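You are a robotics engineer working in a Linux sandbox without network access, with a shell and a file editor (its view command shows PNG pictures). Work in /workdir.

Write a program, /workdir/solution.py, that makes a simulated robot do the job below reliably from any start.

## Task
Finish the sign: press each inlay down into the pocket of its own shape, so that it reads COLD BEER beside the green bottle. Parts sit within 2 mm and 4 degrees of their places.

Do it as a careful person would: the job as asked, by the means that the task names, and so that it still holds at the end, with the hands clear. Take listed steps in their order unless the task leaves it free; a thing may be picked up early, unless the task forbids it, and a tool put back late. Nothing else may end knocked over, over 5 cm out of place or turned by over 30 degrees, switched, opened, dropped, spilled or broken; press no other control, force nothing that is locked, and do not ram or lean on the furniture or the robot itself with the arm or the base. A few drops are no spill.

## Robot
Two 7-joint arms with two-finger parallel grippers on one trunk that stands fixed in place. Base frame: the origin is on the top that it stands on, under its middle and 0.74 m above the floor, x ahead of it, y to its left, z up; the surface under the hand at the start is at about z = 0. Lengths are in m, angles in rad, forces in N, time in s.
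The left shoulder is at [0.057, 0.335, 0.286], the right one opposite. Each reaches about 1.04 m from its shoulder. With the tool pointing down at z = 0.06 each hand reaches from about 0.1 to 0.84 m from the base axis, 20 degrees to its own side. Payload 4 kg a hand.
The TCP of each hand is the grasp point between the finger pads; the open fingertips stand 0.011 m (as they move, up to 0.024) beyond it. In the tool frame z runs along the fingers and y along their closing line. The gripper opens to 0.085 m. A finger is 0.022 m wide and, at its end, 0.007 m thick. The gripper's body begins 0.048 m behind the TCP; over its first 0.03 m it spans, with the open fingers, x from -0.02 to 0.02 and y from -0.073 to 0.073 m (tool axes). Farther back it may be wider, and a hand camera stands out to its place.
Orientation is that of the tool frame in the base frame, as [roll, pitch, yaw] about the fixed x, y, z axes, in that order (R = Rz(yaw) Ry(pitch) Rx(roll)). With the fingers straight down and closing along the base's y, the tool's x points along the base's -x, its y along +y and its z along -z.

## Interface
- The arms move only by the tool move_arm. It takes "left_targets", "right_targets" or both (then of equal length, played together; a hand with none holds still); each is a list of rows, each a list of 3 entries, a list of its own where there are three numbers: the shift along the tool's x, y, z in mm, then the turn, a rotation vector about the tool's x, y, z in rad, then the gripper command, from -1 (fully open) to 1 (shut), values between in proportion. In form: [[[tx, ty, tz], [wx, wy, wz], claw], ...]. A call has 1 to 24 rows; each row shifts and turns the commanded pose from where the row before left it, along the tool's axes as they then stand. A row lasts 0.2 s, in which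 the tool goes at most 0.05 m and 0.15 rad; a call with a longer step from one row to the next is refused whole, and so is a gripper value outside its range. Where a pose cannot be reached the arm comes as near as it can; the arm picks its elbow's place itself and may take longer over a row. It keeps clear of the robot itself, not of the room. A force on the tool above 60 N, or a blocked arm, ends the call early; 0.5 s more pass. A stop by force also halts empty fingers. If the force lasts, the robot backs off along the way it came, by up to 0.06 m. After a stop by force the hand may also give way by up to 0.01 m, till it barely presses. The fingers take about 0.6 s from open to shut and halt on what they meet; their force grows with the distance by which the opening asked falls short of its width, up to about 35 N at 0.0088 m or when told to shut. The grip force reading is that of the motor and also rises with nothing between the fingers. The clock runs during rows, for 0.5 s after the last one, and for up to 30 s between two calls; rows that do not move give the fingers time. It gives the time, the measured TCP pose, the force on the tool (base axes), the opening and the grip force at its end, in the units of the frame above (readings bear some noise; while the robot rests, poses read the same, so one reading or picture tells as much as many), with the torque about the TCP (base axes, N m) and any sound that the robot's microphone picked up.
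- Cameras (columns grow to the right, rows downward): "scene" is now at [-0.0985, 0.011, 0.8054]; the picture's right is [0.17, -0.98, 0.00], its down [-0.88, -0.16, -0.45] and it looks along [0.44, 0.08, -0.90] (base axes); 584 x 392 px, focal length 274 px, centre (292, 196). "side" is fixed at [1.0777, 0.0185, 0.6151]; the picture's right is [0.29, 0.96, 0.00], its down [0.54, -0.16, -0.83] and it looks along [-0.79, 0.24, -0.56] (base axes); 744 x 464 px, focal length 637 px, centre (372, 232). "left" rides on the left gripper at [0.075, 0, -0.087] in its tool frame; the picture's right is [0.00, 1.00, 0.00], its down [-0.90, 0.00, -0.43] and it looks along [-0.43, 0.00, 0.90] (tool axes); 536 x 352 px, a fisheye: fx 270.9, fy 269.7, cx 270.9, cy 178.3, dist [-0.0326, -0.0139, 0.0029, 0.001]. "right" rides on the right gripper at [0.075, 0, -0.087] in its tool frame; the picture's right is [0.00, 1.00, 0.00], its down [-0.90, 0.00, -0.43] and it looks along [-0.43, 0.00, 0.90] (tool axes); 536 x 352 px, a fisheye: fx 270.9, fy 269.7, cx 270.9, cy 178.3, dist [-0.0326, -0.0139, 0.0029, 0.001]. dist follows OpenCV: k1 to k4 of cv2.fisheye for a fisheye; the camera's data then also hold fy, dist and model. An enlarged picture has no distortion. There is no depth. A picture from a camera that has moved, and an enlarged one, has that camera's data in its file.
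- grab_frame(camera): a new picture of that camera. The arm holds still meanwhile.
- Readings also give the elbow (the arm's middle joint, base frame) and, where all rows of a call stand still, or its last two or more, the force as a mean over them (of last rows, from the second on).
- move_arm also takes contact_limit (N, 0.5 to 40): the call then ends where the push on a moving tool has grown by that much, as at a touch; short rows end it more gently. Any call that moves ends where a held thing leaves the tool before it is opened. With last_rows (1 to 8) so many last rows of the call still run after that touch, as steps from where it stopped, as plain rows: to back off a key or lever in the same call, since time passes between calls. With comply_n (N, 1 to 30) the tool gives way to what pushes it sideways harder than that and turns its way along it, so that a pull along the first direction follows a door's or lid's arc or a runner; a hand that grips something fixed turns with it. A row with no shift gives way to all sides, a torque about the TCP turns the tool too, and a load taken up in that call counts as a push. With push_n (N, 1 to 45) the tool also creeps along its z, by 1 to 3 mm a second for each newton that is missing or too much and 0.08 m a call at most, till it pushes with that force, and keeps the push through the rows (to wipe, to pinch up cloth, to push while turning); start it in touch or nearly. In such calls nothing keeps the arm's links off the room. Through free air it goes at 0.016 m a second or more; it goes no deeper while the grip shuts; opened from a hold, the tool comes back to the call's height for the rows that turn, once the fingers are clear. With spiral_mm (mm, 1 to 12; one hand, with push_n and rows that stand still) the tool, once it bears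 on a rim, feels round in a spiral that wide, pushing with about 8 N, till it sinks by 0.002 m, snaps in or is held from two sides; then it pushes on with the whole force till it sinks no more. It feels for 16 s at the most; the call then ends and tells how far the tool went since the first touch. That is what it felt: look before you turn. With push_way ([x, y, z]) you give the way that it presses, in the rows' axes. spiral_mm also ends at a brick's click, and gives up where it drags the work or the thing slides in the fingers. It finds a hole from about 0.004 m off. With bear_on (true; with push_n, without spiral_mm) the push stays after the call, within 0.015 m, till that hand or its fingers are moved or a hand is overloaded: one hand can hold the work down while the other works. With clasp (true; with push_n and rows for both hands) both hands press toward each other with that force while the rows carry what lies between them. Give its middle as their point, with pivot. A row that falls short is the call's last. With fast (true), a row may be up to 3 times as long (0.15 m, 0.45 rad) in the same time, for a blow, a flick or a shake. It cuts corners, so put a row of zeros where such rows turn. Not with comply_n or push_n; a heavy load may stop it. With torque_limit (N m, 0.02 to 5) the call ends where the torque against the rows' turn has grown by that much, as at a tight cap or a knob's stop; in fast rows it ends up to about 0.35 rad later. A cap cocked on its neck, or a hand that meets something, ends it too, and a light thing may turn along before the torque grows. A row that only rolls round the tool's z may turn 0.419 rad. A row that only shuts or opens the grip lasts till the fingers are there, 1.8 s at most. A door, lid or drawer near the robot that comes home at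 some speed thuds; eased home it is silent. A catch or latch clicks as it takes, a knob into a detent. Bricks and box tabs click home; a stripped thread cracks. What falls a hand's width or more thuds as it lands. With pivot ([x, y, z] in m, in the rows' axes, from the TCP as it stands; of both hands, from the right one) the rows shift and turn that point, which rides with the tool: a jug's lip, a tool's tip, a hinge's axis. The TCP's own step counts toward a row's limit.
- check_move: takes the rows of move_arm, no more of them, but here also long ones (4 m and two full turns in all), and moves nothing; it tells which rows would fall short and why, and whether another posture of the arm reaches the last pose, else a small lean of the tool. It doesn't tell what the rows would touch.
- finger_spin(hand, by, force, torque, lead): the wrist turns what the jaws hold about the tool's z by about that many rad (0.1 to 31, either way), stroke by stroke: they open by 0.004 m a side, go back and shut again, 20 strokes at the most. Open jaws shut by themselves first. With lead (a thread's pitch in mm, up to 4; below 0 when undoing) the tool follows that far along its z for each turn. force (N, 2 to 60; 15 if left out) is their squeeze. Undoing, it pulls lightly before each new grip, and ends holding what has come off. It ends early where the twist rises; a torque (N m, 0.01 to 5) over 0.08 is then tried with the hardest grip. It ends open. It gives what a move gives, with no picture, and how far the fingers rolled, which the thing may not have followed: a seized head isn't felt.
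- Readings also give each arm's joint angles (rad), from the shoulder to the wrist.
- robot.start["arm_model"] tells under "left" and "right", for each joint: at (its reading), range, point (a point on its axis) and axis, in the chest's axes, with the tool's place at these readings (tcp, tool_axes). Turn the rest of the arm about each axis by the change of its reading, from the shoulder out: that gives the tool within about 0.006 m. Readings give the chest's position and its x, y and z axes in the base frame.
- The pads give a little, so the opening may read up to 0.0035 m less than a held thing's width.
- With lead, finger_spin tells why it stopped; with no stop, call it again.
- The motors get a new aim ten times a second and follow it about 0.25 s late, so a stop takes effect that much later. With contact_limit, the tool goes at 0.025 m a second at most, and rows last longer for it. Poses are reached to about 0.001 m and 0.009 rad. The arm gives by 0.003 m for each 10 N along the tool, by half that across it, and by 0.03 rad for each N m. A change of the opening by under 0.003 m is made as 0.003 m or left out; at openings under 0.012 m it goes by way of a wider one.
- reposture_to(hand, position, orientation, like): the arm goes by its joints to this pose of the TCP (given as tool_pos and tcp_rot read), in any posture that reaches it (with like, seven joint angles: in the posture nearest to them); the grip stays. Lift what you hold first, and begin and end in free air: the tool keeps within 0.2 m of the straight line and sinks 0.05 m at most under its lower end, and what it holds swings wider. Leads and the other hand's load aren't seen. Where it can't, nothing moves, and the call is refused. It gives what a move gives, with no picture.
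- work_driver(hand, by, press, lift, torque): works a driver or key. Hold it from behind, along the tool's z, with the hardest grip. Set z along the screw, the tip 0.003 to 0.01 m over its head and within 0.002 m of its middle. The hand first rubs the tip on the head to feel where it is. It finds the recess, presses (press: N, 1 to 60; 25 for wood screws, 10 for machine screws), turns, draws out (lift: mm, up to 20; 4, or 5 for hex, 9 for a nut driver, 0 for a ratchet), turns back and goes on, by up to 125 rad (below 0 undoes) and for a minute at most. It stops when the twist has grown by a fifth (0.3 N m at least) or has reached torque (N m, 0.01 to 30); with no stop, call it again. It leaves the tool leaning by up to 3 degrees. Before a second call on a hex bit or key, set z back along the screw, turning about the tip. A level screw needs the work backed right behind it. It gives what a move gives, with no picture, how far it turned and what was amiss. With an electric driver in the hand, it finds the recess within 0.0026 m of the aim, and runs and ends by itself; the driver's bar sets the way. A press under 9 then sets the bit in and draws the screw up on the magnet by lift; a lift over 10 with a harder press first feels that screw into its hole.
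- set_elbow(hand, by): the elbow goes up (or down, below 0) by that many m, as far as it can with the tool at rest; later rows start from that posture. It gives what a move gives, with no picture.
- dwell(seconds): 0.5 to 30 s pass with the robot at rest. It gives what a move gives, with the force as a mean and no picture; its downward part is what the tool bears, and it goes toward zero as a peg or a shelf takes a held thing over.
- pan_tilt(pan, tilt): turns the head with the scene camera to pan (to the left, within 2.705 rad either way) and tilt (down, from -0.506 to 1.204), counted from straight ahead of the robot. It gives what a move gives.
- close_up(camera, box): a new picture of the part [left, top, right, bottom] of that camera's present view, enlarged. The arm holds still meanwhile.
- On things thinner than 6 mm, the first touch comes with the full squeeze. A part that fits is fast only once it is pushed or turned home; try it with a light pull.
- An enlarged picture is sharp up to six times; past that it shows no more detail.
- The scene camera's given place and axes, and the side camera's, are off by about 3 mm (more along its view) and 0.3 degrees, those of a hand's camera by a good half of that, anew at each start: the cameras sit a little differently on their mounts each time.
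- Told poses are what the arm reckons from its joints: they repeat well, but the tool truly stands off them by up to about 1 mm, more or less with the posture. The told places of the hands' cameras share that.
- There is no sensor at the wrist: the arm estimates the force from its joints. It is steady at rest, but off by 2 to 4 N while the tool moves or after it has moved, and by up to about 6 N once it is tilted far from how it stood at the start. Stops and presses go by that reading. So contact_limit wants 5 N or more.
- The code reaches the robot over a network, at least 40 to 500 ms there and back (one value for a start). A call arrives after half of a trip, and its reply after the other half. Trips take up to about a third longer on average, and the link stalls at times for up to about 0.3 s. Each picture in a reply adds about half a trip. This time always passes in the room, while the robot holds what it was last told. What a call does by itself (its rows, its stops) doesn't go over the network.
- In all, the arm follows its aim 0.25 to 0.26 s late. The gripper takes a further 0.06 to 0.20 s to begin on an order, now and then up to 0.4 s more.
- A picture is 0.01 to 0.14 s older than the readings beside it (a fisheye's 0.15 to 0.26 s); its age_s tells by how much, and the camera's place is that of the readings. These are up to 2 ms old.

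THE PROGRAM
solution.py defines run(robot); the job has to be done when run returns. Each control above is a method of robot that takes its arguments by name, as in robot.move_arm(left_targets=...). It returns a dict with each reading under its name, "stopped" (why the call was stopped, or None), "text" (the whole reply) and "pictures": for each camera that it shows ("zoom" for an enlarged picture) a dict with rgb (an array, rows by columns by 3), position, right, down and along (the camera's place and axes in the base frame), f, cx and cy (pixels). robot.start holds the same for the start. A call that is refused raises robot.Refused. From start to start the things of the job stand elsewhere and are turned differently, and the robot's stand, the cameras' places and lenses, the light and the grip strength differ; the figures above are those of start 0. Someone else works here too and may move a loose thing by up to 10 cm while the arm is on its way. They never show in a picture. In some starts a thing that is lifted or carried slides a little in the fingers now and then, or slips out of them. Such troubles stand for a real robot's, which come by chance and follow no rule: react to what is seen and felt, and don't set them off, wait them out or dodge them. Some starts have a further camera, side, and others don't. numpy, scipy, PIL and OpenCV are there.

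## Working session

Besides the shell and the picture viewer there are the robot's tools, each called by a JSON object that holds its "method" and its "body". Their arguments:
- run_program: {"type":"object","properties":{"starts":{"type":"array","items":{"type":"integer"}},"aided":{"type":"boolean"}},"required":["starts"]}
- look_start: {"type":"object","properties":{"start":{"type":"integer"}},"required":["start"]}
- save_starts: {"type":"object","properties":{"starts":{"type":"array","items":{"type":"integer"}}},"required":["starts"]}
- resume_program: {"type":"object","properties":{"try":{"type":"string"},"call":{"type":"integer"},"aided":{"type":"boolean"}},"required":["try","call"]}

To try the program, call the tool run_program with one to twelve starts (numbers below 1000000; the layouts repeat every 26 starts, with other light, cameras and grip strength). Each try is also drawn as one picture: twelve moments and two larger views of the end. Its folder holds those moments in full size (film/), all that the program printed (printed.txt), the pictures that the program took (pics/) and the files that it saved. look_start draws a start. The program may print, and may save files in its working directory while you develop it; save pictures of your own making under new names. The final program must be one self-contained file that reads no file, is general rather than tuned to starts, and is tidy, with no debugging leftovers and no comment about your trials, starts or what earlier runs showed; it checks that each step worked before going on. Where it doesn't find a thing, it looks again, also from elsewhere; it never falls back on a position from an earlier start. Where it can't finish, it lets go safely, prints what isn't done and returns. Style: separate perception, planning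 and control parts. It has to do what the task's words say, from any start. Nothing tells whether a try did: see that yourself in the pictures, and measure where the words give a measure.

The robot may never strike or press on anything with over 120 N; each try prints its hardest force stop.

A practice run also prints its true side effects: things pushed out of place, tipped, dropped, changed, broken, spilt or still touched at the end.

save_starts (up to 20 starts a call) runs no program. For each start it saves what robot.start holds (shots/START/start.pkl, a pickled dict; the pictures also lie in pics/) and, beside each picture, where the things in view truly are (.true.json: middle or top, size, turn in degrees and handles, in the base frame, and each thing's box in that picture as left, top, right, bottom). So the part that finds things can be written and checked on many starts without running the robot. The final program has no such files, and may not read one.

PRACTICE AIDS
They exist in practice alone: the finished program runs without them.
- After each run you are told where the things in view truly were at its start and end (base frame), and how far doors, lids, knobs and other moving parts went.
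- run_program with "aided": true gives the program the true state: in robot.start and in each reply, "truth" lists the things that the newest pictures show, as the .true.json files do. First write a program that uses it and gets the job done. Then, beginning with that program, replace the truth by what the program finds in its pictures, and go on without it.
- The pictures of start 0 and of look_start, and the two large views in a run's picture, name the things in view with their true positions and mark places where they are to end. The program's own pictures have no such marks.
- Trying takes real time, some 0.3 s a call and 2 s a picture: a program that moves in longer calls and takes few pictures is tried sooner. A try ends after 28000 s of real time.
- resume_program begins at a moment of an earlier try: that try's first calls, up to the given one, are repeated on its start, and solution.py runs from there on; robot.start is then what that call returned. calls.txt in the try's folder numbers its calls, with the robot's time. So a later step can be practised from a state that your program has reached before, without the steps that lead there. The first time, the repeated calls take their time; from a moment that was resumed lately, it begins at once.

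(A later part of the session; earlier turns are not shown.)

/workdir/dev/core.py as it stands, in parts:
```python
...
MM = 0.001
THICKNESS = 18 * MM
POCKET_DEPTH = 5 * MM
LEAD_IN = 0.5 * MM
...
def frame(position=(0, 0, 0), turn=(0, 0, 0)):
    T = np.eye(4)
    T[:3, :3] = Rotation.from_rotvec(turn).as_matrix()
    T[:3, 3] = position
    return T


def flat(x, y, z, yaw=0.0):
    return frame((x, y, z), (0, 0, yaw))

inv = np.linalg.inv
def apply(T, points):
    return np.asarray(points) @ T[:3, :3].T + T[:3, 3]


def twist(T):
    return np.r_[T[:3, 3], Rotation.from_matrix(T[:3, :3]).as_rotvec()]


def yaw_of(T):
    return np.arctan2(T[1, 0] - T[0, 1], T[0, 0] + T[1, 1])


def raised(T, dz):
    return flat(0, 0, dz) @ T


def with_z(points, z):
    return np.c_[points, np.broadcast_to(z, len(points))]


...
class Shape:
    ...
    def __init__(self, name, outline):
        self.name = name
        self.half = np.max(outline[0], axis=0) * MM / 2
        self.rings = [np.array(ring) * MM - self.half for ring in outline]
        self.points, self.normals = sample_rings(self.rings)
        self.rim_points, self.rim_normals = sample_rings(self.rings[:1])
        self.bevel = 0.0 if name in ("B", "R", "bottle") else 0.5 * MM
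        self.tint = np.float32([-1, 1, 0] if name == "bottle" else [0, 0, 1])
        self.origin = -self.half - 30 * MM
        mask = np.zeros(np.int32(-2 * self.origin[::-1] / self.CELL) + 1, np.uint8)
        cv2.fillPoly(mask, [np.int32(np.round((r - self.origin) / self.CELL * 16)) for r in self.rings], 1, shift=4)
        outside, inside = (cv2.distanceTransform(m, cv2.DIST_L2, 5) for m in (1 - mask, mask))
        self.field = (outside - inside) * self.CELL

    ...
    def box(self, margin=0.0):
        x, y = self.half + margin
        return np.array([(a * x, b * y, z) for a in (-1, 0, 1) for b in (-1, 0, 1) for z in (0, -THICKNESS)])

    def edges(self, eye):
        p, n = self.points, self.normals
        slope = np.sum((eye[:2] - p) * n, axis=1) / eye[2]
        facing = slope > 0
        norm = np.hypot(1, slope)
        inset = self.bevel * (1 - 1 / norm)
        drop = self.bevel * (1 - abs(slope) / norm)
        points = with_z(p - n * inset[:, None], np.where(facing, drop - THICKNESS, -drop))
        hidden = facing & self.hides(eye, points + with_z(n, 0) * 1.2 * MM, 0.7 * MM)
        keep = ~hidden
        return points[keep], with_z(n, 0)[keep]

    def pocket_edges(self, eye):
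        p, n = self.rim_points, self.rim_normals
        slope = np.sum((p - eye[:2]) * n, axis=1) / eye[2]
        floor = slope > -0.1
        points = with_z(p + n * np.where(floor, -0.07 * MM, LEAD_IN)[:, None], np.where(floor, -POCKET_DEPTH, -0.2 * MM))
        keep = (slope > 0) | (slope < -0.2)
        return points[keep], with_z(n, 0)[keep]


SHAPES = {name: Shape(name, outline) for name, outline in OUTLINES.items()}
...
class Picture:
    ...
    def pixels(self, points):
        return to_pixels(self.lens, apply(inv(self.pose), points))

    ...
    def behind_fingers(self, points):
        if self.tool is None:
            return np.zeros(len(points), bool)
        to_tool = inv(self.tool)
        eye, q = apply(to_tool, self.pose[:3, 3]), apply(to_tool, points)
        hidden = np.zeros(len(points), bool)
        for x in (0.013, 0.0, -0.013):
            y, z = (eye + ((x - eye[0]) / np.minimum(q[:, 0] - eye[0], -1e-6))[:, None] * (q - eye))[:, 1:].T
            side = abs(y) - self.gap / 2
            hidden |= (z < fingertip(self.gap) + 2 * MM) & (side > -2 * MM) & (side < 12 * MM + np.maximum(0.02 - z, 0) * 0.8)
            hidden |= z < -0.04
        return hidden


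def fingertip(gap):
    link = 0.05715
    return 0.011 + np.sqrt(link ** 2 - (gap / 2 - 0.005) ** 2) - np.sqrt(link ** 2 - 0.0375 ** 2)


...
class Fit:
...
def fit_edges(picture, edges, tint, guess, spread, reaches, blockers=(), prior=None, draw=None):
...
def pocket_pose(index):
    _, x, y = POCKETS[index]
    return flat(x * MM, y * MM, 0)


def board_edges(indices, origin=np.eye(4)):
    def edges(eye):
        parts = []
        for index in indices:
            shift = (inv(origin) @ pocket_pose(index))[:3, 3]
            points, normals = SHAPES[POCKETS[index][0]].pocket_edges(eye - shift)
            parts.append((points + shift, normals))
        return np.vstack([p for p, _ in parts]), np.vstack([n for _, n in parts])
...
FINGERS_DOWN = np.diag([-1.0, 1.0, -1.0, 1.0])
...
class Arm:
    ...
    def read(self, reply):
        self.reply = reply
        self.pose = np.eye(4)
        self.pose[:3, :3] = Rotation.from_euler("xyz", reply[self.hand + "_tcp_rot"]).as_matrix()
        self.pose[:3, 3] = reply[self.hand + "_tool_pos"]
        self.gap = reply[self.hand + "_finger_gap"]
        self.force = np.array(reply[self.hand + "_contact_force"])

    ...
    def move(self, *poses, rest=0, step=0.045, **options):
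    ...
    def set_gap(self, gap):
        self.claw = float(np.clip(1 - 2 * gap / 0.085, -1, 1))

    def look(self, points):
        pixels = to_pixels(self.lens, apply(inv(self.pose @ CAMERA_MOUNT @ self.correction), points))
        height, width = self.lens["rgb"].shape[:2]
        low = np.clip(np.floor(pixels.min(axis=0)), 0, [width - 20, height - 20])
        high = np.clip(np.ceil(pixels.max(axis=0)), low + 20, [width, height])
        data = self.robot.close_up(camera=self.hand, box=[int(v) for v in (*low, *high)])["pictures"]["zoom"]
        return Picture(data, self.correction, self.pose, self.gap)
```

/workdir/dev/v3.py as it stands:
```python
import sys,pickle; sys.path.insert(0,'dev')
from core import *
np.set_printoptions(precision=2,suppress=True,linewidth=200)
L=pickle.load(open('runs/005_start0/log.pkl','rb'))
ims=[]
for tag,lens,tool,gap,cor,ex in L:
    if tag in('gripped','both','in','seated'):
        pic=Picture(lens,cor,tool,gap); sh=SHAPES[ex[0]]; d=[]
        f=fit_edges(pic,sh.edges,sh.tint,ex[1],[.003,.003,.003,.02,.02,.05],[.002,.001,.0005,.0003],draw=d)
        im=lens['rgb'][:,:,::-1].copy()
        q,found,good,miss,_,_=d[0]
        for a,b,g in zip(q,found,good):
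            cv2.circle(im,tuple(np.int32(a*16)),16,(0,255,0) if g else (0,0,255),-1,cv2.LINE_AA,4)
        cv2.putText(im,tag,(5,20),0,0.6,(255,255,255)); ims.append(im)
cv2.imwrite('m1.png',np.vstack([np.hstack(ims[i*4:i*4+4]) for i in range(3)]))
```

View /workdir/m1.png

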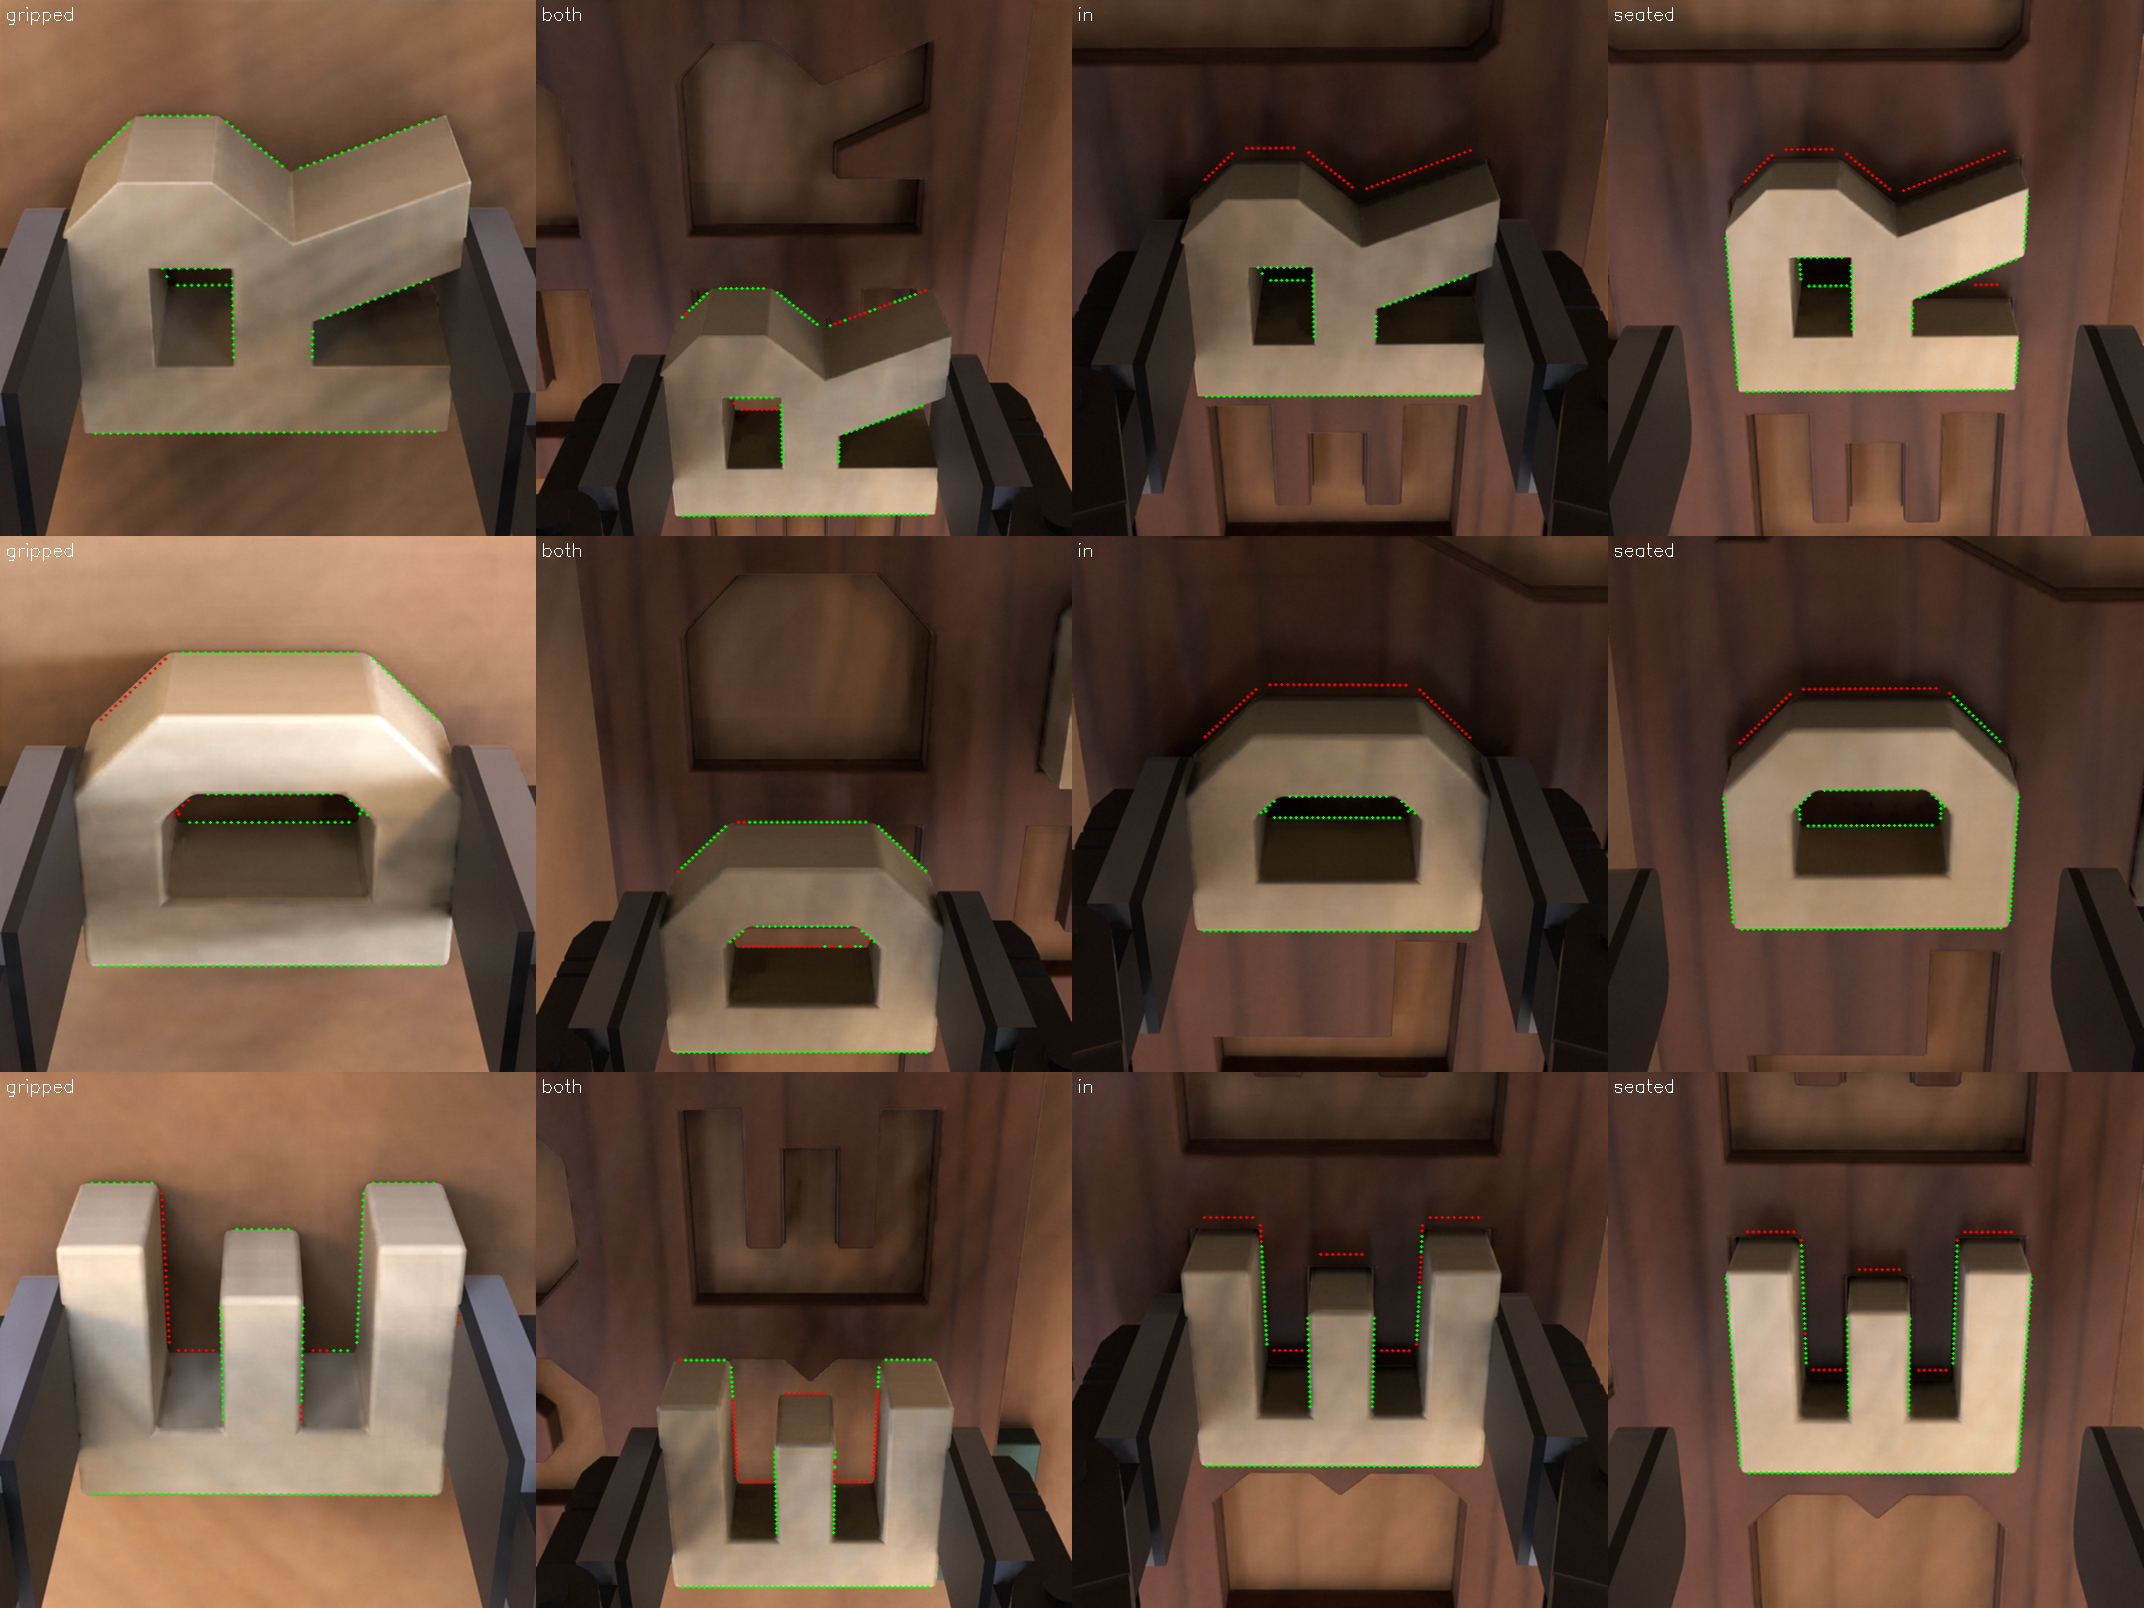

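```bash
cd /workdir; python3 - <<'EOF'
s=open('dev/core.py').read()
old=s[s.index("    def edges(self, eye):"):s.index("    def pocket_edges")]
new='''    def edges(self, eye):
        p, n = self.points, self.normals
        slope = np.sum((eye[:2] - p) * n, axis=1) / eye[2]
        steep = np.where(slope > 0, 1.0, -slope)
        norm = np.hypot(1, steep)
        inset = self.bevel * (1 - 1 / norm)
        drop = self.bevel * (1 - steep / norm)
        return with_z(p - n * inset[:, None], -drop), with_z(n, 0)

'''
s=s.replace(old,new).replace("else [0, 0, 1])","else [0, 0.6, 0.4])")
old=s[s.index("        hidden = np.zeros(len(points), bool)\n        for x"):s.index("def fingertip")]
new='''        share = np.linspace(0, 0.8, 33)[:, None, None]
        x, y, z = np.moveaxis(q + share * (eye - q), -1, 0)
        side = abs(y) - self.gap / 2
        tip = fingertip(self.gap)
        finger = (abs(x) < 0.0125) & (z < tip + MM) & (side > -MM) & (side < 0.009 + 0.8 * np.maximum(tip - 0.01 - z, 0))
        body = (abs(x) < 0.022) & (abs(y) < 0.075) & (z < tip - 0.04)
        return (finger | body).any(axis=0)


'''
s=s.replace(old,new).replace("POCKET_DEPTH = 5 * MM","POCKET_DEPTH = 5 * MM")
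open('dev/core.py','w').write(s)
s=open('dev/v3.py').read()
s=s.replace("        im=lens","        print(tag,ex[0],twist(inv(tool)@f.pose)[:3]*1000,twist(inv(flat(0,0,0,yaw_of(f.pose)))@f.pose)[3:]*1000,f.pose[:3,3]*1000,round(f.support,2),round(f.residual*1000,3))\n        im=lens").replace("'both',","'both','near',").replace("i*4:i*4+4","i*5:i*5+5")
open('dev/v3.py','w').write(s)
EOF
python3 dev/v3.py
cat dev/core.py > solution.py; cat >> solution.py <<'EOF'

import pickle
def note(r):
    return [l for l in r['text'].split('\n') if not l.startswith(('left_','right_','chest','head','clock','right joints','left joints'))]
def run(robot):
    np.set_printoptions(precision=2,suppress=True,linewidth=200)
    a=Arm(robot,'right'); log=[]
    def st(tag): print(tag,a.pose[:3,3]*1000,'aim',a.aim[:3,3]*1000,'F',a.force,a.reply['right_moment'],'gap',a.gap,a.reply['clock'],note(a.reply))
    def keep(tag,pic,extra=None): log.append((tag,pic.lens,pic.tool,pic.gap,a.correction.copy(),extra))
    B=flat(0.285,0.13,0.018,np.pi/2)
    c=np.array([-0.26,0.27,-3.63,-2.1,-0.6,2.1])/1000; a.correction=frame(c[:3],c[3:])
    T=robot.start['truth']
    for name,ti,pi,mode in (('R',7,7,'steps'),):
        sh=SHAPES[name]; th=T[ti]
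        X=flat(*th['centre'][:2],0.018,np.radians(th['yaw']))
        G=flat(0,0,fingertip(0.048)-0.009,np.pi)@FINGERS_DOWN
        def yawtool(T): return np.arctan2(-T[1,0],-T[0,0])
        def route(T):
            y0=(yawtool(a.aim)-0.9)%(2*np.pi); y1=(yawtool(T)-0.9)%(2*np.pi)
            mid=flat(*(a.aim[:3,3]+T[:3,3])/2,(y0+y1)/2+0.9)@FINGERS_DOWN
            return mid,T
        a.set_gap(0.062)
        a.move(*route(raised(X@G,0.05)@frame((-0.03,0,0))),rest=3)
        pic=a.look(apply(X,sh.box(0.008))); keep('loose',pic,(name,X))
        f=fit_edges(pic,sh.edges,sh.tint,X,[.005,.005,.002,.01,.01,.1],[.003,.002,.001,.0005,.0003])
        X=flat(*f.pose[:2,3],0.018,yaw_of(f.pose))
        a.move(raised(X@G,0.025),X@G,rest=1); st('down')
        a.claw=1.0; a.move(a.aim,rest=4); st('shut')
        H=inv(a.pose)@X
        P=B@pocket_pose(pi)
        over=raised(P,0.018+0.022)@inv(H)
        a.move(raised(a.aim,0.04)); a.move(*route(over@frame((-0.04,0,0))),rest=4); st('over')
        def err(): return twist(inv(P)@a.pose@H)*1000
        for off in ((1.1,0),(0.8,0),(0.5,0),(-1.1,0),(-0.8,0),(-0.5,0),(0,1.1),(0,0.8),(0,0.5),(0,-1.1),(0,-0.8),(0,-0.5),(0,0)):
            a.move(raised(a.aim,0.015),over@frame((-0.04,0,0)),rest=3)
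            pic=a.look(np.vstack([apply(a.pose@H,sh.box(0.004)),apply(P,sh.box(0.006)[::2])])); keep('both',pic,(name,a.pose@H,pi))
            f=fit_edges(pic,sh.edges,sh.tint,a.pose@H,[.003,.003,.003,.02,.02,.05],[.002,.001,.0005,.0003])
            H=inv(a.pose)@f.pose
            g=fit_edges(pic,board_edges([pi],pocket_pose(pi)),(0,1,0),B@pocket_pose(pi),[.002,.002,.001,.003,.003,.005],[.002,.001,.0005,.0003],[(sh,f.pose)])
            P=g.pose
            print('H',H[:3,3]*1000,'P',twist(inv(B@pocket_pose(pi))@P)*1000,f.support,g.support)
            goal=P@flat(off[0]/1000,off[1]/1000,0.018+0.002)@inv(H)
            a.move(raised(goal,0.02),goal,rest=1); print(off,'err',err())
            a.move(raised(a.aim,-0.012),step=0.002,contact_limit=6); st('  touch'); print('  err',err())
        a.move(a.aim,rest=12,push_n=20); st('push20'); print('  err',err())
        a.move(raised(a.aim,0.005),step=0.002,rest=3); st('pull'); print('  err',err())
        a.move(raised(a.aim,-0.006),step=0.002,contact_limit=6); st('  touch'); print('  err',err())
        a.move(a.aim,rest=20,push_n=40); st('push40'); print('  err',err())
        a.move(raised(a.aim,0.005),step=0.002,rest=3); st('pull'); print('  err',err())
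        a.move(raised(a.aim,-0.006),step=0.002,contact_limit=6); st('  touch'); print('  err',err())
        a.set_gap(0.054); a.move(a.aim,rest=3); st('open')
        a.move(raised(a.aim,0.03)); a.claw=1; 
        a.move(P@flat(-0.0135,0,0.012+0.025+0.006,np.pi)@FINGERS_DOWN,rest=3); st('above')
        a.move(raised(a.aim,-0.012),step=0.002,contact_limit=6); st('  touch')
        a.move(a.aim,rest=20,push_n=45); st('push45')
        print([t for t in robot.grab_frame(camera='right')['truth'] if t['name']==th['name']])
        a.move(raised(a.aim,0.04),rest=3); st('up')
        pickle.dump(log,open('log.pkl','wb'))
EOF
```

```text
gripped R [-0.08 -0.1  11.62] [-1.14  2.84 -0.  ] [320.5  -94.22  18.18] 1.0 0.013
both R [-0.73 -0.05 11.82] [-3.75 -6.18 -0.  ] [321.44 141.62  58.58] 1.0 0.036
near R [-0.87 -0.15 11.93] [-0.08 -7.53  0.  ] [321.85 181.89  38.67] 1.0 0.032
in R [-0.74 -0.27 11.72] [ 6.4  -5.07  0.  ] [321.67 182.2   30.18] 1.0 0.024
seated R [-1.09 -0.63 46.08] [-0.55 -3.16 -0.  ] [321.83 182.22  29.91] 1.0 0.023
gripped D [-0.26 -0.15 12.72] [ 7.39 13.31  0.  ] [ 472.27 -124.8    17.88] 0.99 0.033
both D [-0.58  0.12 12.24] [ 0.48  5.24 -0.  ] [248.5  142.72  59.05] 0.76 0.1
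near D [-0.09 -0.04 11.88] [ 0.43 17.69  0.  ] [248.88 182.81  39.12] 0.82 0.073
in D [-0.56 -0.17 11.93] [ 0.24 30.91 -0.  ] [249.41 182.65  30.38] 0.85 0.042
seated D [-1.97  1.79 48.52] [-0.63  3.22  0.  ] [249.22 182.11  29.69] 0.89 0.018
gripped E [-0.03 -0.49 11.87] [-1.97 -1.73  0.  ] [452.07  63.6   17.73] 0.99 0.024
both E [-0.88 -0.13 11.51] [ 1.39  8.71 -0.  ] [320.89  38.01  59.  ] 0.97 0.046
near E [-0.87 -0.12 11.83] [ 3.07  6.1  -0.  ] [321.83  77.56  37.39] 0.95 0.038
in E [ 0.04 -0.15 11.94] [  1.73 -11.05   0.  ] [321.8   77.24  29.66] 0.88 0.041
seated E [-1.19 -0.1  51.91] [  0.17 -23.12  -0.  ] [322.11  76.41  29.49] 0.98 0.034
```

{"method": "run_program", "body": {"starts": [0], "aided": true}}

```text
start 0: the program ran to its end; ended at 113 s after 73 calls; force stops 0; side effects: none; picture: runs/006_start0/film.png
truly, at the start (base frame, m): letter-c inlay middle [0.441, 0.232, 0.009], turned 100.0 degrees; letter-o inlay middle [0.13, -0.121, 0.009], turned -149.0 degrees; letter-l inlay middle [0.52, 0.311, 0.009], turned 1.0 degrees; letter-d inlay middle [0.471, -0.124, 0.009], turned -55.0 degrees; letter-b inlay middle [0.443, 0.314, 0.009], turned -107.0 degrees; letter-e inlay middle [0.451, 0.065, 0.009], turned -164.0 degrees; letter-e inlay middle [0.434, 0.15, 0.009], turned 101.0 degrees; letter-r inlay middle [0.319, -0.094, 0.009], turned -93.0 degrees; bottle-shaped inlay middle [0.259, 0.317, 0.009], turned -91.0 degrees; sign board middle [0.285, 0.13, 0.009], turned 90.0 degrees
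truly, at the end (base frame, m): letter-c inlay middle [0.441, 0.232, 0.009], turned 100.0 degrees; letter-o inlay middle [0.13, -0.121, 0.009], turned -149.0 degrees; letter-l inlay middle [0.52, 0.311, 0.009], turned 1.0 degrees; letter-d inlay middle [0.471, -0.124, 0.009], turned -55.0 degrees; letter-b inlay middle [0.443, 0.314, 0.009], turned -107.0 degrees; letter-e inlay middle [0.451, 0.065, 0.009], turned -164.0 degrees; letter-e inlay middle [0.434, 0.15, 0.009], turned 101.0 degrees; letter-r inlay middle [0.26, -0.084, 0.009], turned -95.0 degrees; bottle-shaped inlay middle [0.259, 0.317, 0.009], turned -91.0 degrees; sign board middle [0.285, 0.13, 0.009], turned 90.0 degrees
.59  37.73] F [ 0.2 -0.4  1.5] [0.09, -0.02, 0.05] gap 0.0 80.9 []
  err [-0.6  -0.29  8.08 -1.02  0.35 -0.37]
H [-0.44  1.47 11.86] P [ 0.03 -0.53  0.11  0.22 -0.76 -0.41] 0.13114754098360656 0.9624060150375939
(0, 0) err [-0.34 -0.01 20.14 -0.98  2.2   0.82]
  touch [320.3 182.3  41.2] aim [320.3 182.3  41.2] F [-0.9 -0.2  0.4] [-0.01, -0.15, 0.06] gap 0.0 86.0 ["stopped in row 6 (right hand): the force on the tool changed by as much as was asked; the commanded pose now lies on the row's line, as far along as the tool got"]
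  err [-0.25 -0.22 11.24 -0.98  2.2   0.82]
push20 [320.6 182.5  36.1] aim [320.6 182.5  36.1] F [-2.9 -6.3 19.8] [-0.2, -0.28, -0.02] gap 0.0 89.2 []
  err [-0.04 -0.58  6.14 -6.18  1.29 -2.15]
pull [320.6 182.5  36.1] aim [320.6 182.5  36.1] F [-1.3 -3.6 13.4] [-0.14, -0.25, 0.04] gap 0.0 91.0 []
  err [-0.06 -0.55  6.14 -4.16  2.26 -3.16]
  touch [320.4 182.4  36.3] aim [320.4 182.4  36.3] F [-1.1 -0.7  2.1] [0.07, -0.13, 0.02] gap 0.0 92.3 ["stopped in row 3 (right hand): the force on the tool changed by as much as was asked; the commanded pose now lies on the row's line, as far along as the tool got"]
  err [-0.16 -0.35  6.34 -4.16  2.26 -3.16]
push40 [320.4 182.5  36.1] aim [320.4 182.4  36.3] F [ -7.5 -15.4  39.9] [-0.24, -0.19, -0.06] gap 0.0 97.2 []
  err [-0.03 -0.4   6.15 -8.22 -0.65 -7.15]
pull [320.2 182.2  36.1] aim [320.2 182.2  36.1] F [ -7.3 -13.8  34.8] [-0.18, -0.13, -0.12] gap 0.0 99.0 []
  err [-0.33 -0.18  6.14 -6.2   0.29 -2.16]
  touch [320.1 182.1  36.1] aim [320.1 182.1  36.1] F [-0.9 -1.   2.6] [0.15, -0.09, -0.02] gap 0.0 100.3 ["stopped in row 3 (right hand): the force on the tool changed by as much as was asked; the commanded pose now lies on the row's line, as far along as the tool got"]
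  err [-0.43 -0.08  6.14 -6.2   0.29 -2.16]
open [320.  182.9  38.3] aim [320.1 182.1  36.1] F [0.3 0.2 3.9] [-0.03, 0.03, -0.07] gap 0.0545 102.6 []
above [322.2 168.   61.4] aim [321.53 168.49  61.1 ] F [-0.5 -1.8  0.9] [0.33, -0.09, 0.08] gap 0.0 104.8 []
  touch [321.7 168.4  48.6] aim [321.53 168.49  49.1 ] F [-1.5 -1.3  1.7] [0.28, -0.22, 0.0] gap 0.0 106.8 []
push45 [321.2 168.7  41.9] aim [321.2 168.7  41.9] F [ -9.  -16.3  46.6] [-0.48, 0.09, -0.01] gap 0.0 111.7 []
[{'name': 'letter-r inlay', 'centre': [0.26, -0.084, 0.009], 'size': [0.038, 0.048, 0.018], 'yaw': -95.0, 'tilt': 0, 'foot_top_z': [0.0, 0.018]}]
up [321.2 167.7  56.1] aim [321.2 167.7  56.1] F [-0.6 -0.4  0.3] [0.11, -0.18, -0.07] gap 0.0 113.3 []
```

```bash
cd /workdir; cut -c1-260 runs/006_start0/printed.txt
```

```text
down [319.5 -94.4  32. ] aim [319.   -94.    30.77] F [1.5 0.3 3.6] [0.24, 0.19, 0.04] gap 0.0634 10.5 []
shut [319.3 -94.6  31.1] aim [319.   -94.    30.77] F [ 0.4  0.4 -0.3] [-0.03, 0.01, 0.03] gap 0.0 12.7 []
over [320.8 142.2  71.4] aim [320.76 142.58  71.18] F [-0.5  0.1  0.1] [0.04, -0.09, -0.01] gap 0.0 20.4 []
H [-0.87  0.82 12.88] P [ 0.02 -0.6  -0.02 -0.29 -0.81 -1.69] 0.05084745762711865 0.9699248120300752
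(1.1, 0) err [ 0.29  0.39 20.04 -1.39  1.92  4.68]
  touch [320.6 183.3  41.9] aim [320.6 183.3  41.9] F [-1.6 -0.9  1.7] [0.04, -0.14, -0.03] gap 0.0 25.6 ["stopped in row 7 (right hand): the force on the tool changed by as much as was asked; the commanded pose now lies on the row's line, as far along as the 
  err [ 0.38  0.19 11.04 -1.39  1.92  4.68]
H [-0.94  1.44 12.83] P [ 0.12 -0.63  0.06 -0.08 -0.97 -1.57] 0.11666666666666667 0.9699248120300752
(0.8, 0) err [ 0.65 -0.09 19.91 -1.62 -0.99 -3.62]
  touch [320.  183.8  42.1] aim [320.  183.8  42.1] F [0.3 0.  1.5] [-0.15, 0.19, 0.09] gap 0.0 31.2 ["stopped in row 7 (right hand): the force on the tool changed by as much as was asked; the commanded pose now lies on the row's line, as far along as the tool
  err [ 0.74  0.21 11.21 -1.62 -0.99 -3.62]
H [-0.65  1.92 12.47] P [ 0.12 -0.72 -0.12 -0.04 -0.82 -1.15] 0.04918032786885246 0.9699248120300752
(0.5, 0) err [ 0.31 -0.02 19.53  3.29  0.64  3.67]
  touch [320.  183.7  41.9] aim [320.  183.7  41.9] F [-0.7 -1.7  2. ] [0.11, -0.1, -0.01] gap 0.0 36.2 ["stopped in row 6 (right hand): the force on the tool changed by as much as was asked; the commanded pose now lies on the row's line, as far along as the t
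  err [ 0.9  -0.11 11.53  3.29  0.64  3.67]
H [-0.6   1.8  12.51] P [ 0.17 -0.62  0.05  0.28 -0.49 -0.2 ] 0.04918032786885246 0.9699248120300752
(-1.1, 0) err [-1.4   0.2  19.73  1.88  0.27  0.15]
  touch [320.2 181.5  38.1] aim [319.88 181.69  38.56] F [0.4 0.3 0.3] [-0.05, 0.05, 0.01] gap 0.0 41.1 []
  err [-1.3  -0.3   7.53  1.88  0.27  0.15]
H [-0.41  1.84 12.58] P [ 0.21 -0.55  0.03  0.01 -0.82 -1.3 ] 0.08064516129032258 0.9699248120300752
(-0.8, 0) err [-1.24  0.55 20.29  0.18  1.31  3.03]
  touch [319.3 181.3  38.5] aim [319.75 181.83  38.61] F [ 0.7 -0.3  1. ] [0.13, 0.05, 0.11] gap 0.0 46.0 []
  err [-1.35  0.45  7.89  0.18  1.31  1.03]
H [-0.6   2.28 11.58] P [-0.23 -0.6  -0.09 -0.08 -0.94 -1.54] 0.17543859649122806 0.9699248120300752
(-0.5, 0) err [-0.9   0.38 20.2   0.85 -4.27 -4.98]
  touch [319.  181.2  37.4] aim [319.37 181.94  37.49] F [-0.6 -0.1  2.3] [0.13, -0.1, 0.03] gap 0.0 50.9 []
  err [-1.21  0.38  7.9   0.85 -4.27 -4.98]
H [-0.34  2.35 11.44] P [-0.09 -0.5  -0.11  0.06 -0.87 -0.44] 0.13793103448275862 0.9624060150375939
(0, 1.1) err [-0.39  1.   19.56  1.03 -4.43 -1.85]
  touch [318.1 181.9  37.3] aim [318.09 182.34  37.34] F [-0.2  0.5  0.2] [0.07, -0.09, 0.11] gap 0.0 55.7 []
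  err [-0.43  1.1   7.96  1.1  -2.43 -1.85]
H [-0.75  2.3  11.76] P [-0.03 -0.59 -0.03  0.13 -0.67 -1.28] 0.1 0.9624060150375939
(0, 0.8) err [-0.38  0.83 19.86 -1.   -2.28 -5.11]
  touch [318.5 182.5  37.7] aim [318.54 182.79  37.74] F [-0.1  0.   1. ] [0.01, 0.02, 0.1] gap 0.0 60.8 []
  err [-0.28  0.83  7.96 -1.   -2.28 -5.11]
H [-1.25  1.81 11.71] P [-0.15 -0.65 -0.07 -0.06 -0.81 -1.6 ] 0.12280701754385964 0.9699248120300752
(0, 0.5) err [-0.15  1.3  20.16  1.17 -0.61 -2.98]
  touch [319.1 182.9  40.9] aim [319.1 182.9  40.9] F [-1.1 -0.4  1.7] [0.04, -0.13, 0.03] gap 0.0 65.9 ["stopped in row 6 (right hand): the force on the tool changed by as much as was asked; the commanded pose now lies on the row's line, as far along as the t
  err [-0.23  0.8  11.26  1.14 -2.61 -3.97]
H [-1.27  1.3  12.  ] P [ 0.06 -0.48  0.06 -0.27 -0.76 -1.81] 0.05263157894736842 0.9699248120300752
(0, -1.1) err [ 0.04 -1.3  19.94 -1.77 -0.31  1.35]
  touch [321.4 183.5  42.2] aim [321.4 183.5  42.2] F [-0.1 -0.4  2.1] [0.12, 0.0, 0.05] gap 0.0 71.0 ["stopped in row 6 (right hand): the force on the tool changed by as much as was asked; the commanded pose now lies on the row's line, as far along as the too
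  err [ 0.13 -1.23 12.14 -3.77 -0.28  1.36]
H [-0.59  2.27 11.78] P [ 0.09 -0.59  0.15 -0.1  -0.62 -2.14] 0.11666666666666667 0.9624060150375939
(0, -0.8) err [-0.47 -0.43 20.26  0.95  2.15 -0.67]
  touch [320.2 183.1  41.4] aim [320.2 183.1  41.4] F [ 0.5 -1.   1.6] [0.1, 0.18, 0.02] gap 0.0 76.0 ["stopped in row 6 (right hand): the force on the tool changed by as much as was asked; the commanded pose now lies on the row's line, as far along as the too
  err [ 0.35 -0.83 11.46  0.92  0.15 -0.67]
H [-0.45  1.57 11.61] P [ 0.09 -0.55  0.11  0.11 -0.8  -0.57] 0.15 0.9699248120300752
(0, -0.5) err [-0.29 -0.39 19.88 -1.02  0.35 -0.37]
  touch [320.3 182.   37.8] aim [320.52 182.59  37.73] F [ 0.2 -0.4  1.5] [0.09, -0.02, 0.05] gap 0.0 80.9 []
  err [-0.6  -0.29  8.08 -1.02  0.35 -0.37]
H [-0.44  1.47 11.86] P [ 0.03 -0.53  0.11  0.22 -0.76 -0.41] 0.13114754098360656 0.9624060150375939
(0, 0) err [-0.34 -0.01 20.14 -0.98  2.2   0.82]
  touch [320.3 182.3  41.2] aim [320.3 182.3  41.2] F [-0.9 -0.2  0.4] [-0.01, -0.15, 0.06] gap 0.0 86.0 ["stopped in row 6 (right hand): the force on the tool changed by as much as was asked; the commanded pose now lies on the row's line, as far along as the 
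  err [-0.25 -0.22 11.24 -0.98  2.2   0.82]
push20 [320.6 182.5  36.1] aim [320.6 182.5  36.1] F [-2.9 -6.3 19.8] [-0.2, -0.28, -0.02] gap 0.0 89.2 []
  err [-0.04 -0.58  6.14 -6.18  1.29 -2.15]
pull [320.6 182.5  36.1] aim [320.6 182.5  36.1] F [-1.3 -3.6 13.4] [-0.14, -0.25, 0.04] gap 0.0 91.0 []
  err [-0.06 -0.55  6.14 -4.16  2.26 -3.16]
  touch [320.4 182.4  36.3] aim [320.4 182.4  36.3] F [-1.1 -0.7  2.1] [0.07, -0.13, 0.02] gap 0.0 92.3 ["stopped in row 3 (right hand): the force on the tool changed by as much as was asked; the commanded pose now lies on the row's line, as far along as the t
  err [-0.16 -0.35  6.34 -4.16  2.26 -3.16]
push40 [320.4 182.5  36.1] aim [320.4 182.4  36.3] F [ -7.5 -15.4  39.9] [-0.24, -0.19, -0.06] gap 0.0 97.2 []
  err [-0.03 -0.4   6.15 -8.22 -0.65 -7.15]
pull [320.2 182.2  36.1] aim [320.2 182.2  36.1] F [ -7.3 -13.8  34.8] [-0.18, -0.13, -0.12] gap 0.0 99.0 []
  err [-0.33 -0.18  6.14 -6.2   0.29 -2.16]
  touch [320.1 182.1  36.1] aim [320.1 182.1  36.1] F [-0.9 -1.   2.6] [0.15, -0.09, -0.02] gap 0.0 100.3 ["stopped in row 3 (right hand): the force on the tool changed by as much as was asked; the commanded pose now lies on the row's line, as far along as the
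  err [-0.43 -0.08  6.14 -6.2   0.29 -2.16]
open [320.  182.9  38.3] aim [320.1 182.1  36.1] F [0.3 0.2 3.9] [-0.03, 0.03, -0.07] gap 0.0545 102.6 []
above [322.2 168.   61.4] aim [321.53 168.49  61.1 ] F [-0.5 -1.8  0.9] [0.33, -0.09, 0.08] gap 0.0 104.8 []
  touch [321.7 168.4  48.6] aim [321.53 168.49  49.1 ] F [-1.5 -1.3  1.7] [0.28, -0.22, 0.0] gap 0.0 106.8 []
push45 [321.2 168.7  41.9] aim [321.2 168.7  41.9] F [ -9.  -16.3  46.6] [-0.48, 0.09, -0.01] gap 0.0 111.7 []
[{'name': 'letter-r inlay', 'centre': [0.26, -0.084, 0.009], 'size': [0.038, 0.048, 0.018], 'yaw': -95.0, 'tilt': 0, 'foot_top_z': [0.0, 0.018]}]
up [321.2 167.7  56.1] aim [321.2 167.7  56.1] F [-0.6 -0.4  0.3] [0.11, -0.18, -0.07] gap 0.0 113.3 []
```

```bash
cd /workdir; ls runs/006_start0/pics | head -14; cat dev/core.py > solution.py; cat >> solution.py <<'EOF'

import pickle
def run(robot):
    np.set_printoptions(precision=3,suppress=True,linewidth=200)
    log={}
    arms={h:Arm(robot,h) for h in('left','right')}
    for h,az,s in(('left',1.3,1),('right',-0.15,-1)):
        a=arms[h]
        T=flat(0.06+0.38*np.cos(az),s*0.33+0.38*np.sin(az),0.25,az-s*0.0-0.8)@FINGERS_DOWN
        if h=='right': T=flat(*T[:3,3],-1.0)@FINGERS_DOWN
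        else: T=flat(*T[:3,3],0.3)@FINGERS_DOWN
        print(h,a.move(T),a.pose[:3,3],a.reply[h+'_joint angles'],a.reply[h+'_elbow'])
    r=robot.pan_tilt(pan=0.15,tilt=1.15)
    full=robot.grab_frame(camera='scene')
    log['truth']=full['truth']
    pic=Picture(full['pictures']['scene']); log['full']=pic.lens
    def zoom(x0,x1,y0,y1):
        q=pic.pixels(np.array([(x,y,0) for x in(x0,x1) for y in (y0,y1)]))
        return robot.close_up(camera='scene',box=[int(v) for v in (*np.maximum(q.min(0),0),*np.minimum(q.max(0),[584,392]))])['pictures']['zoom']
    log['all']=zoom(0.0,0.6,-0.33,0.45)
    log['tiles']=[zoom(x0,x1,y0,y1) for x0,x1 in((0,0.36),(0.24,0.6)) for y0,y1 in((-0.35,0.12),(-0.02,0.45))]
    pickle.dump(log,open('log.pkl','wb'))
EOF
```

```text
000_left.json
000_left.png
000_right.json
000_right.png
000_scene.json
000_scene.png
000_side.json
000_side.png
004_zoom.json
004_zoom.png
013_zoom.json
013_zoom.png
018_zoom.json
018_zoom.png
```

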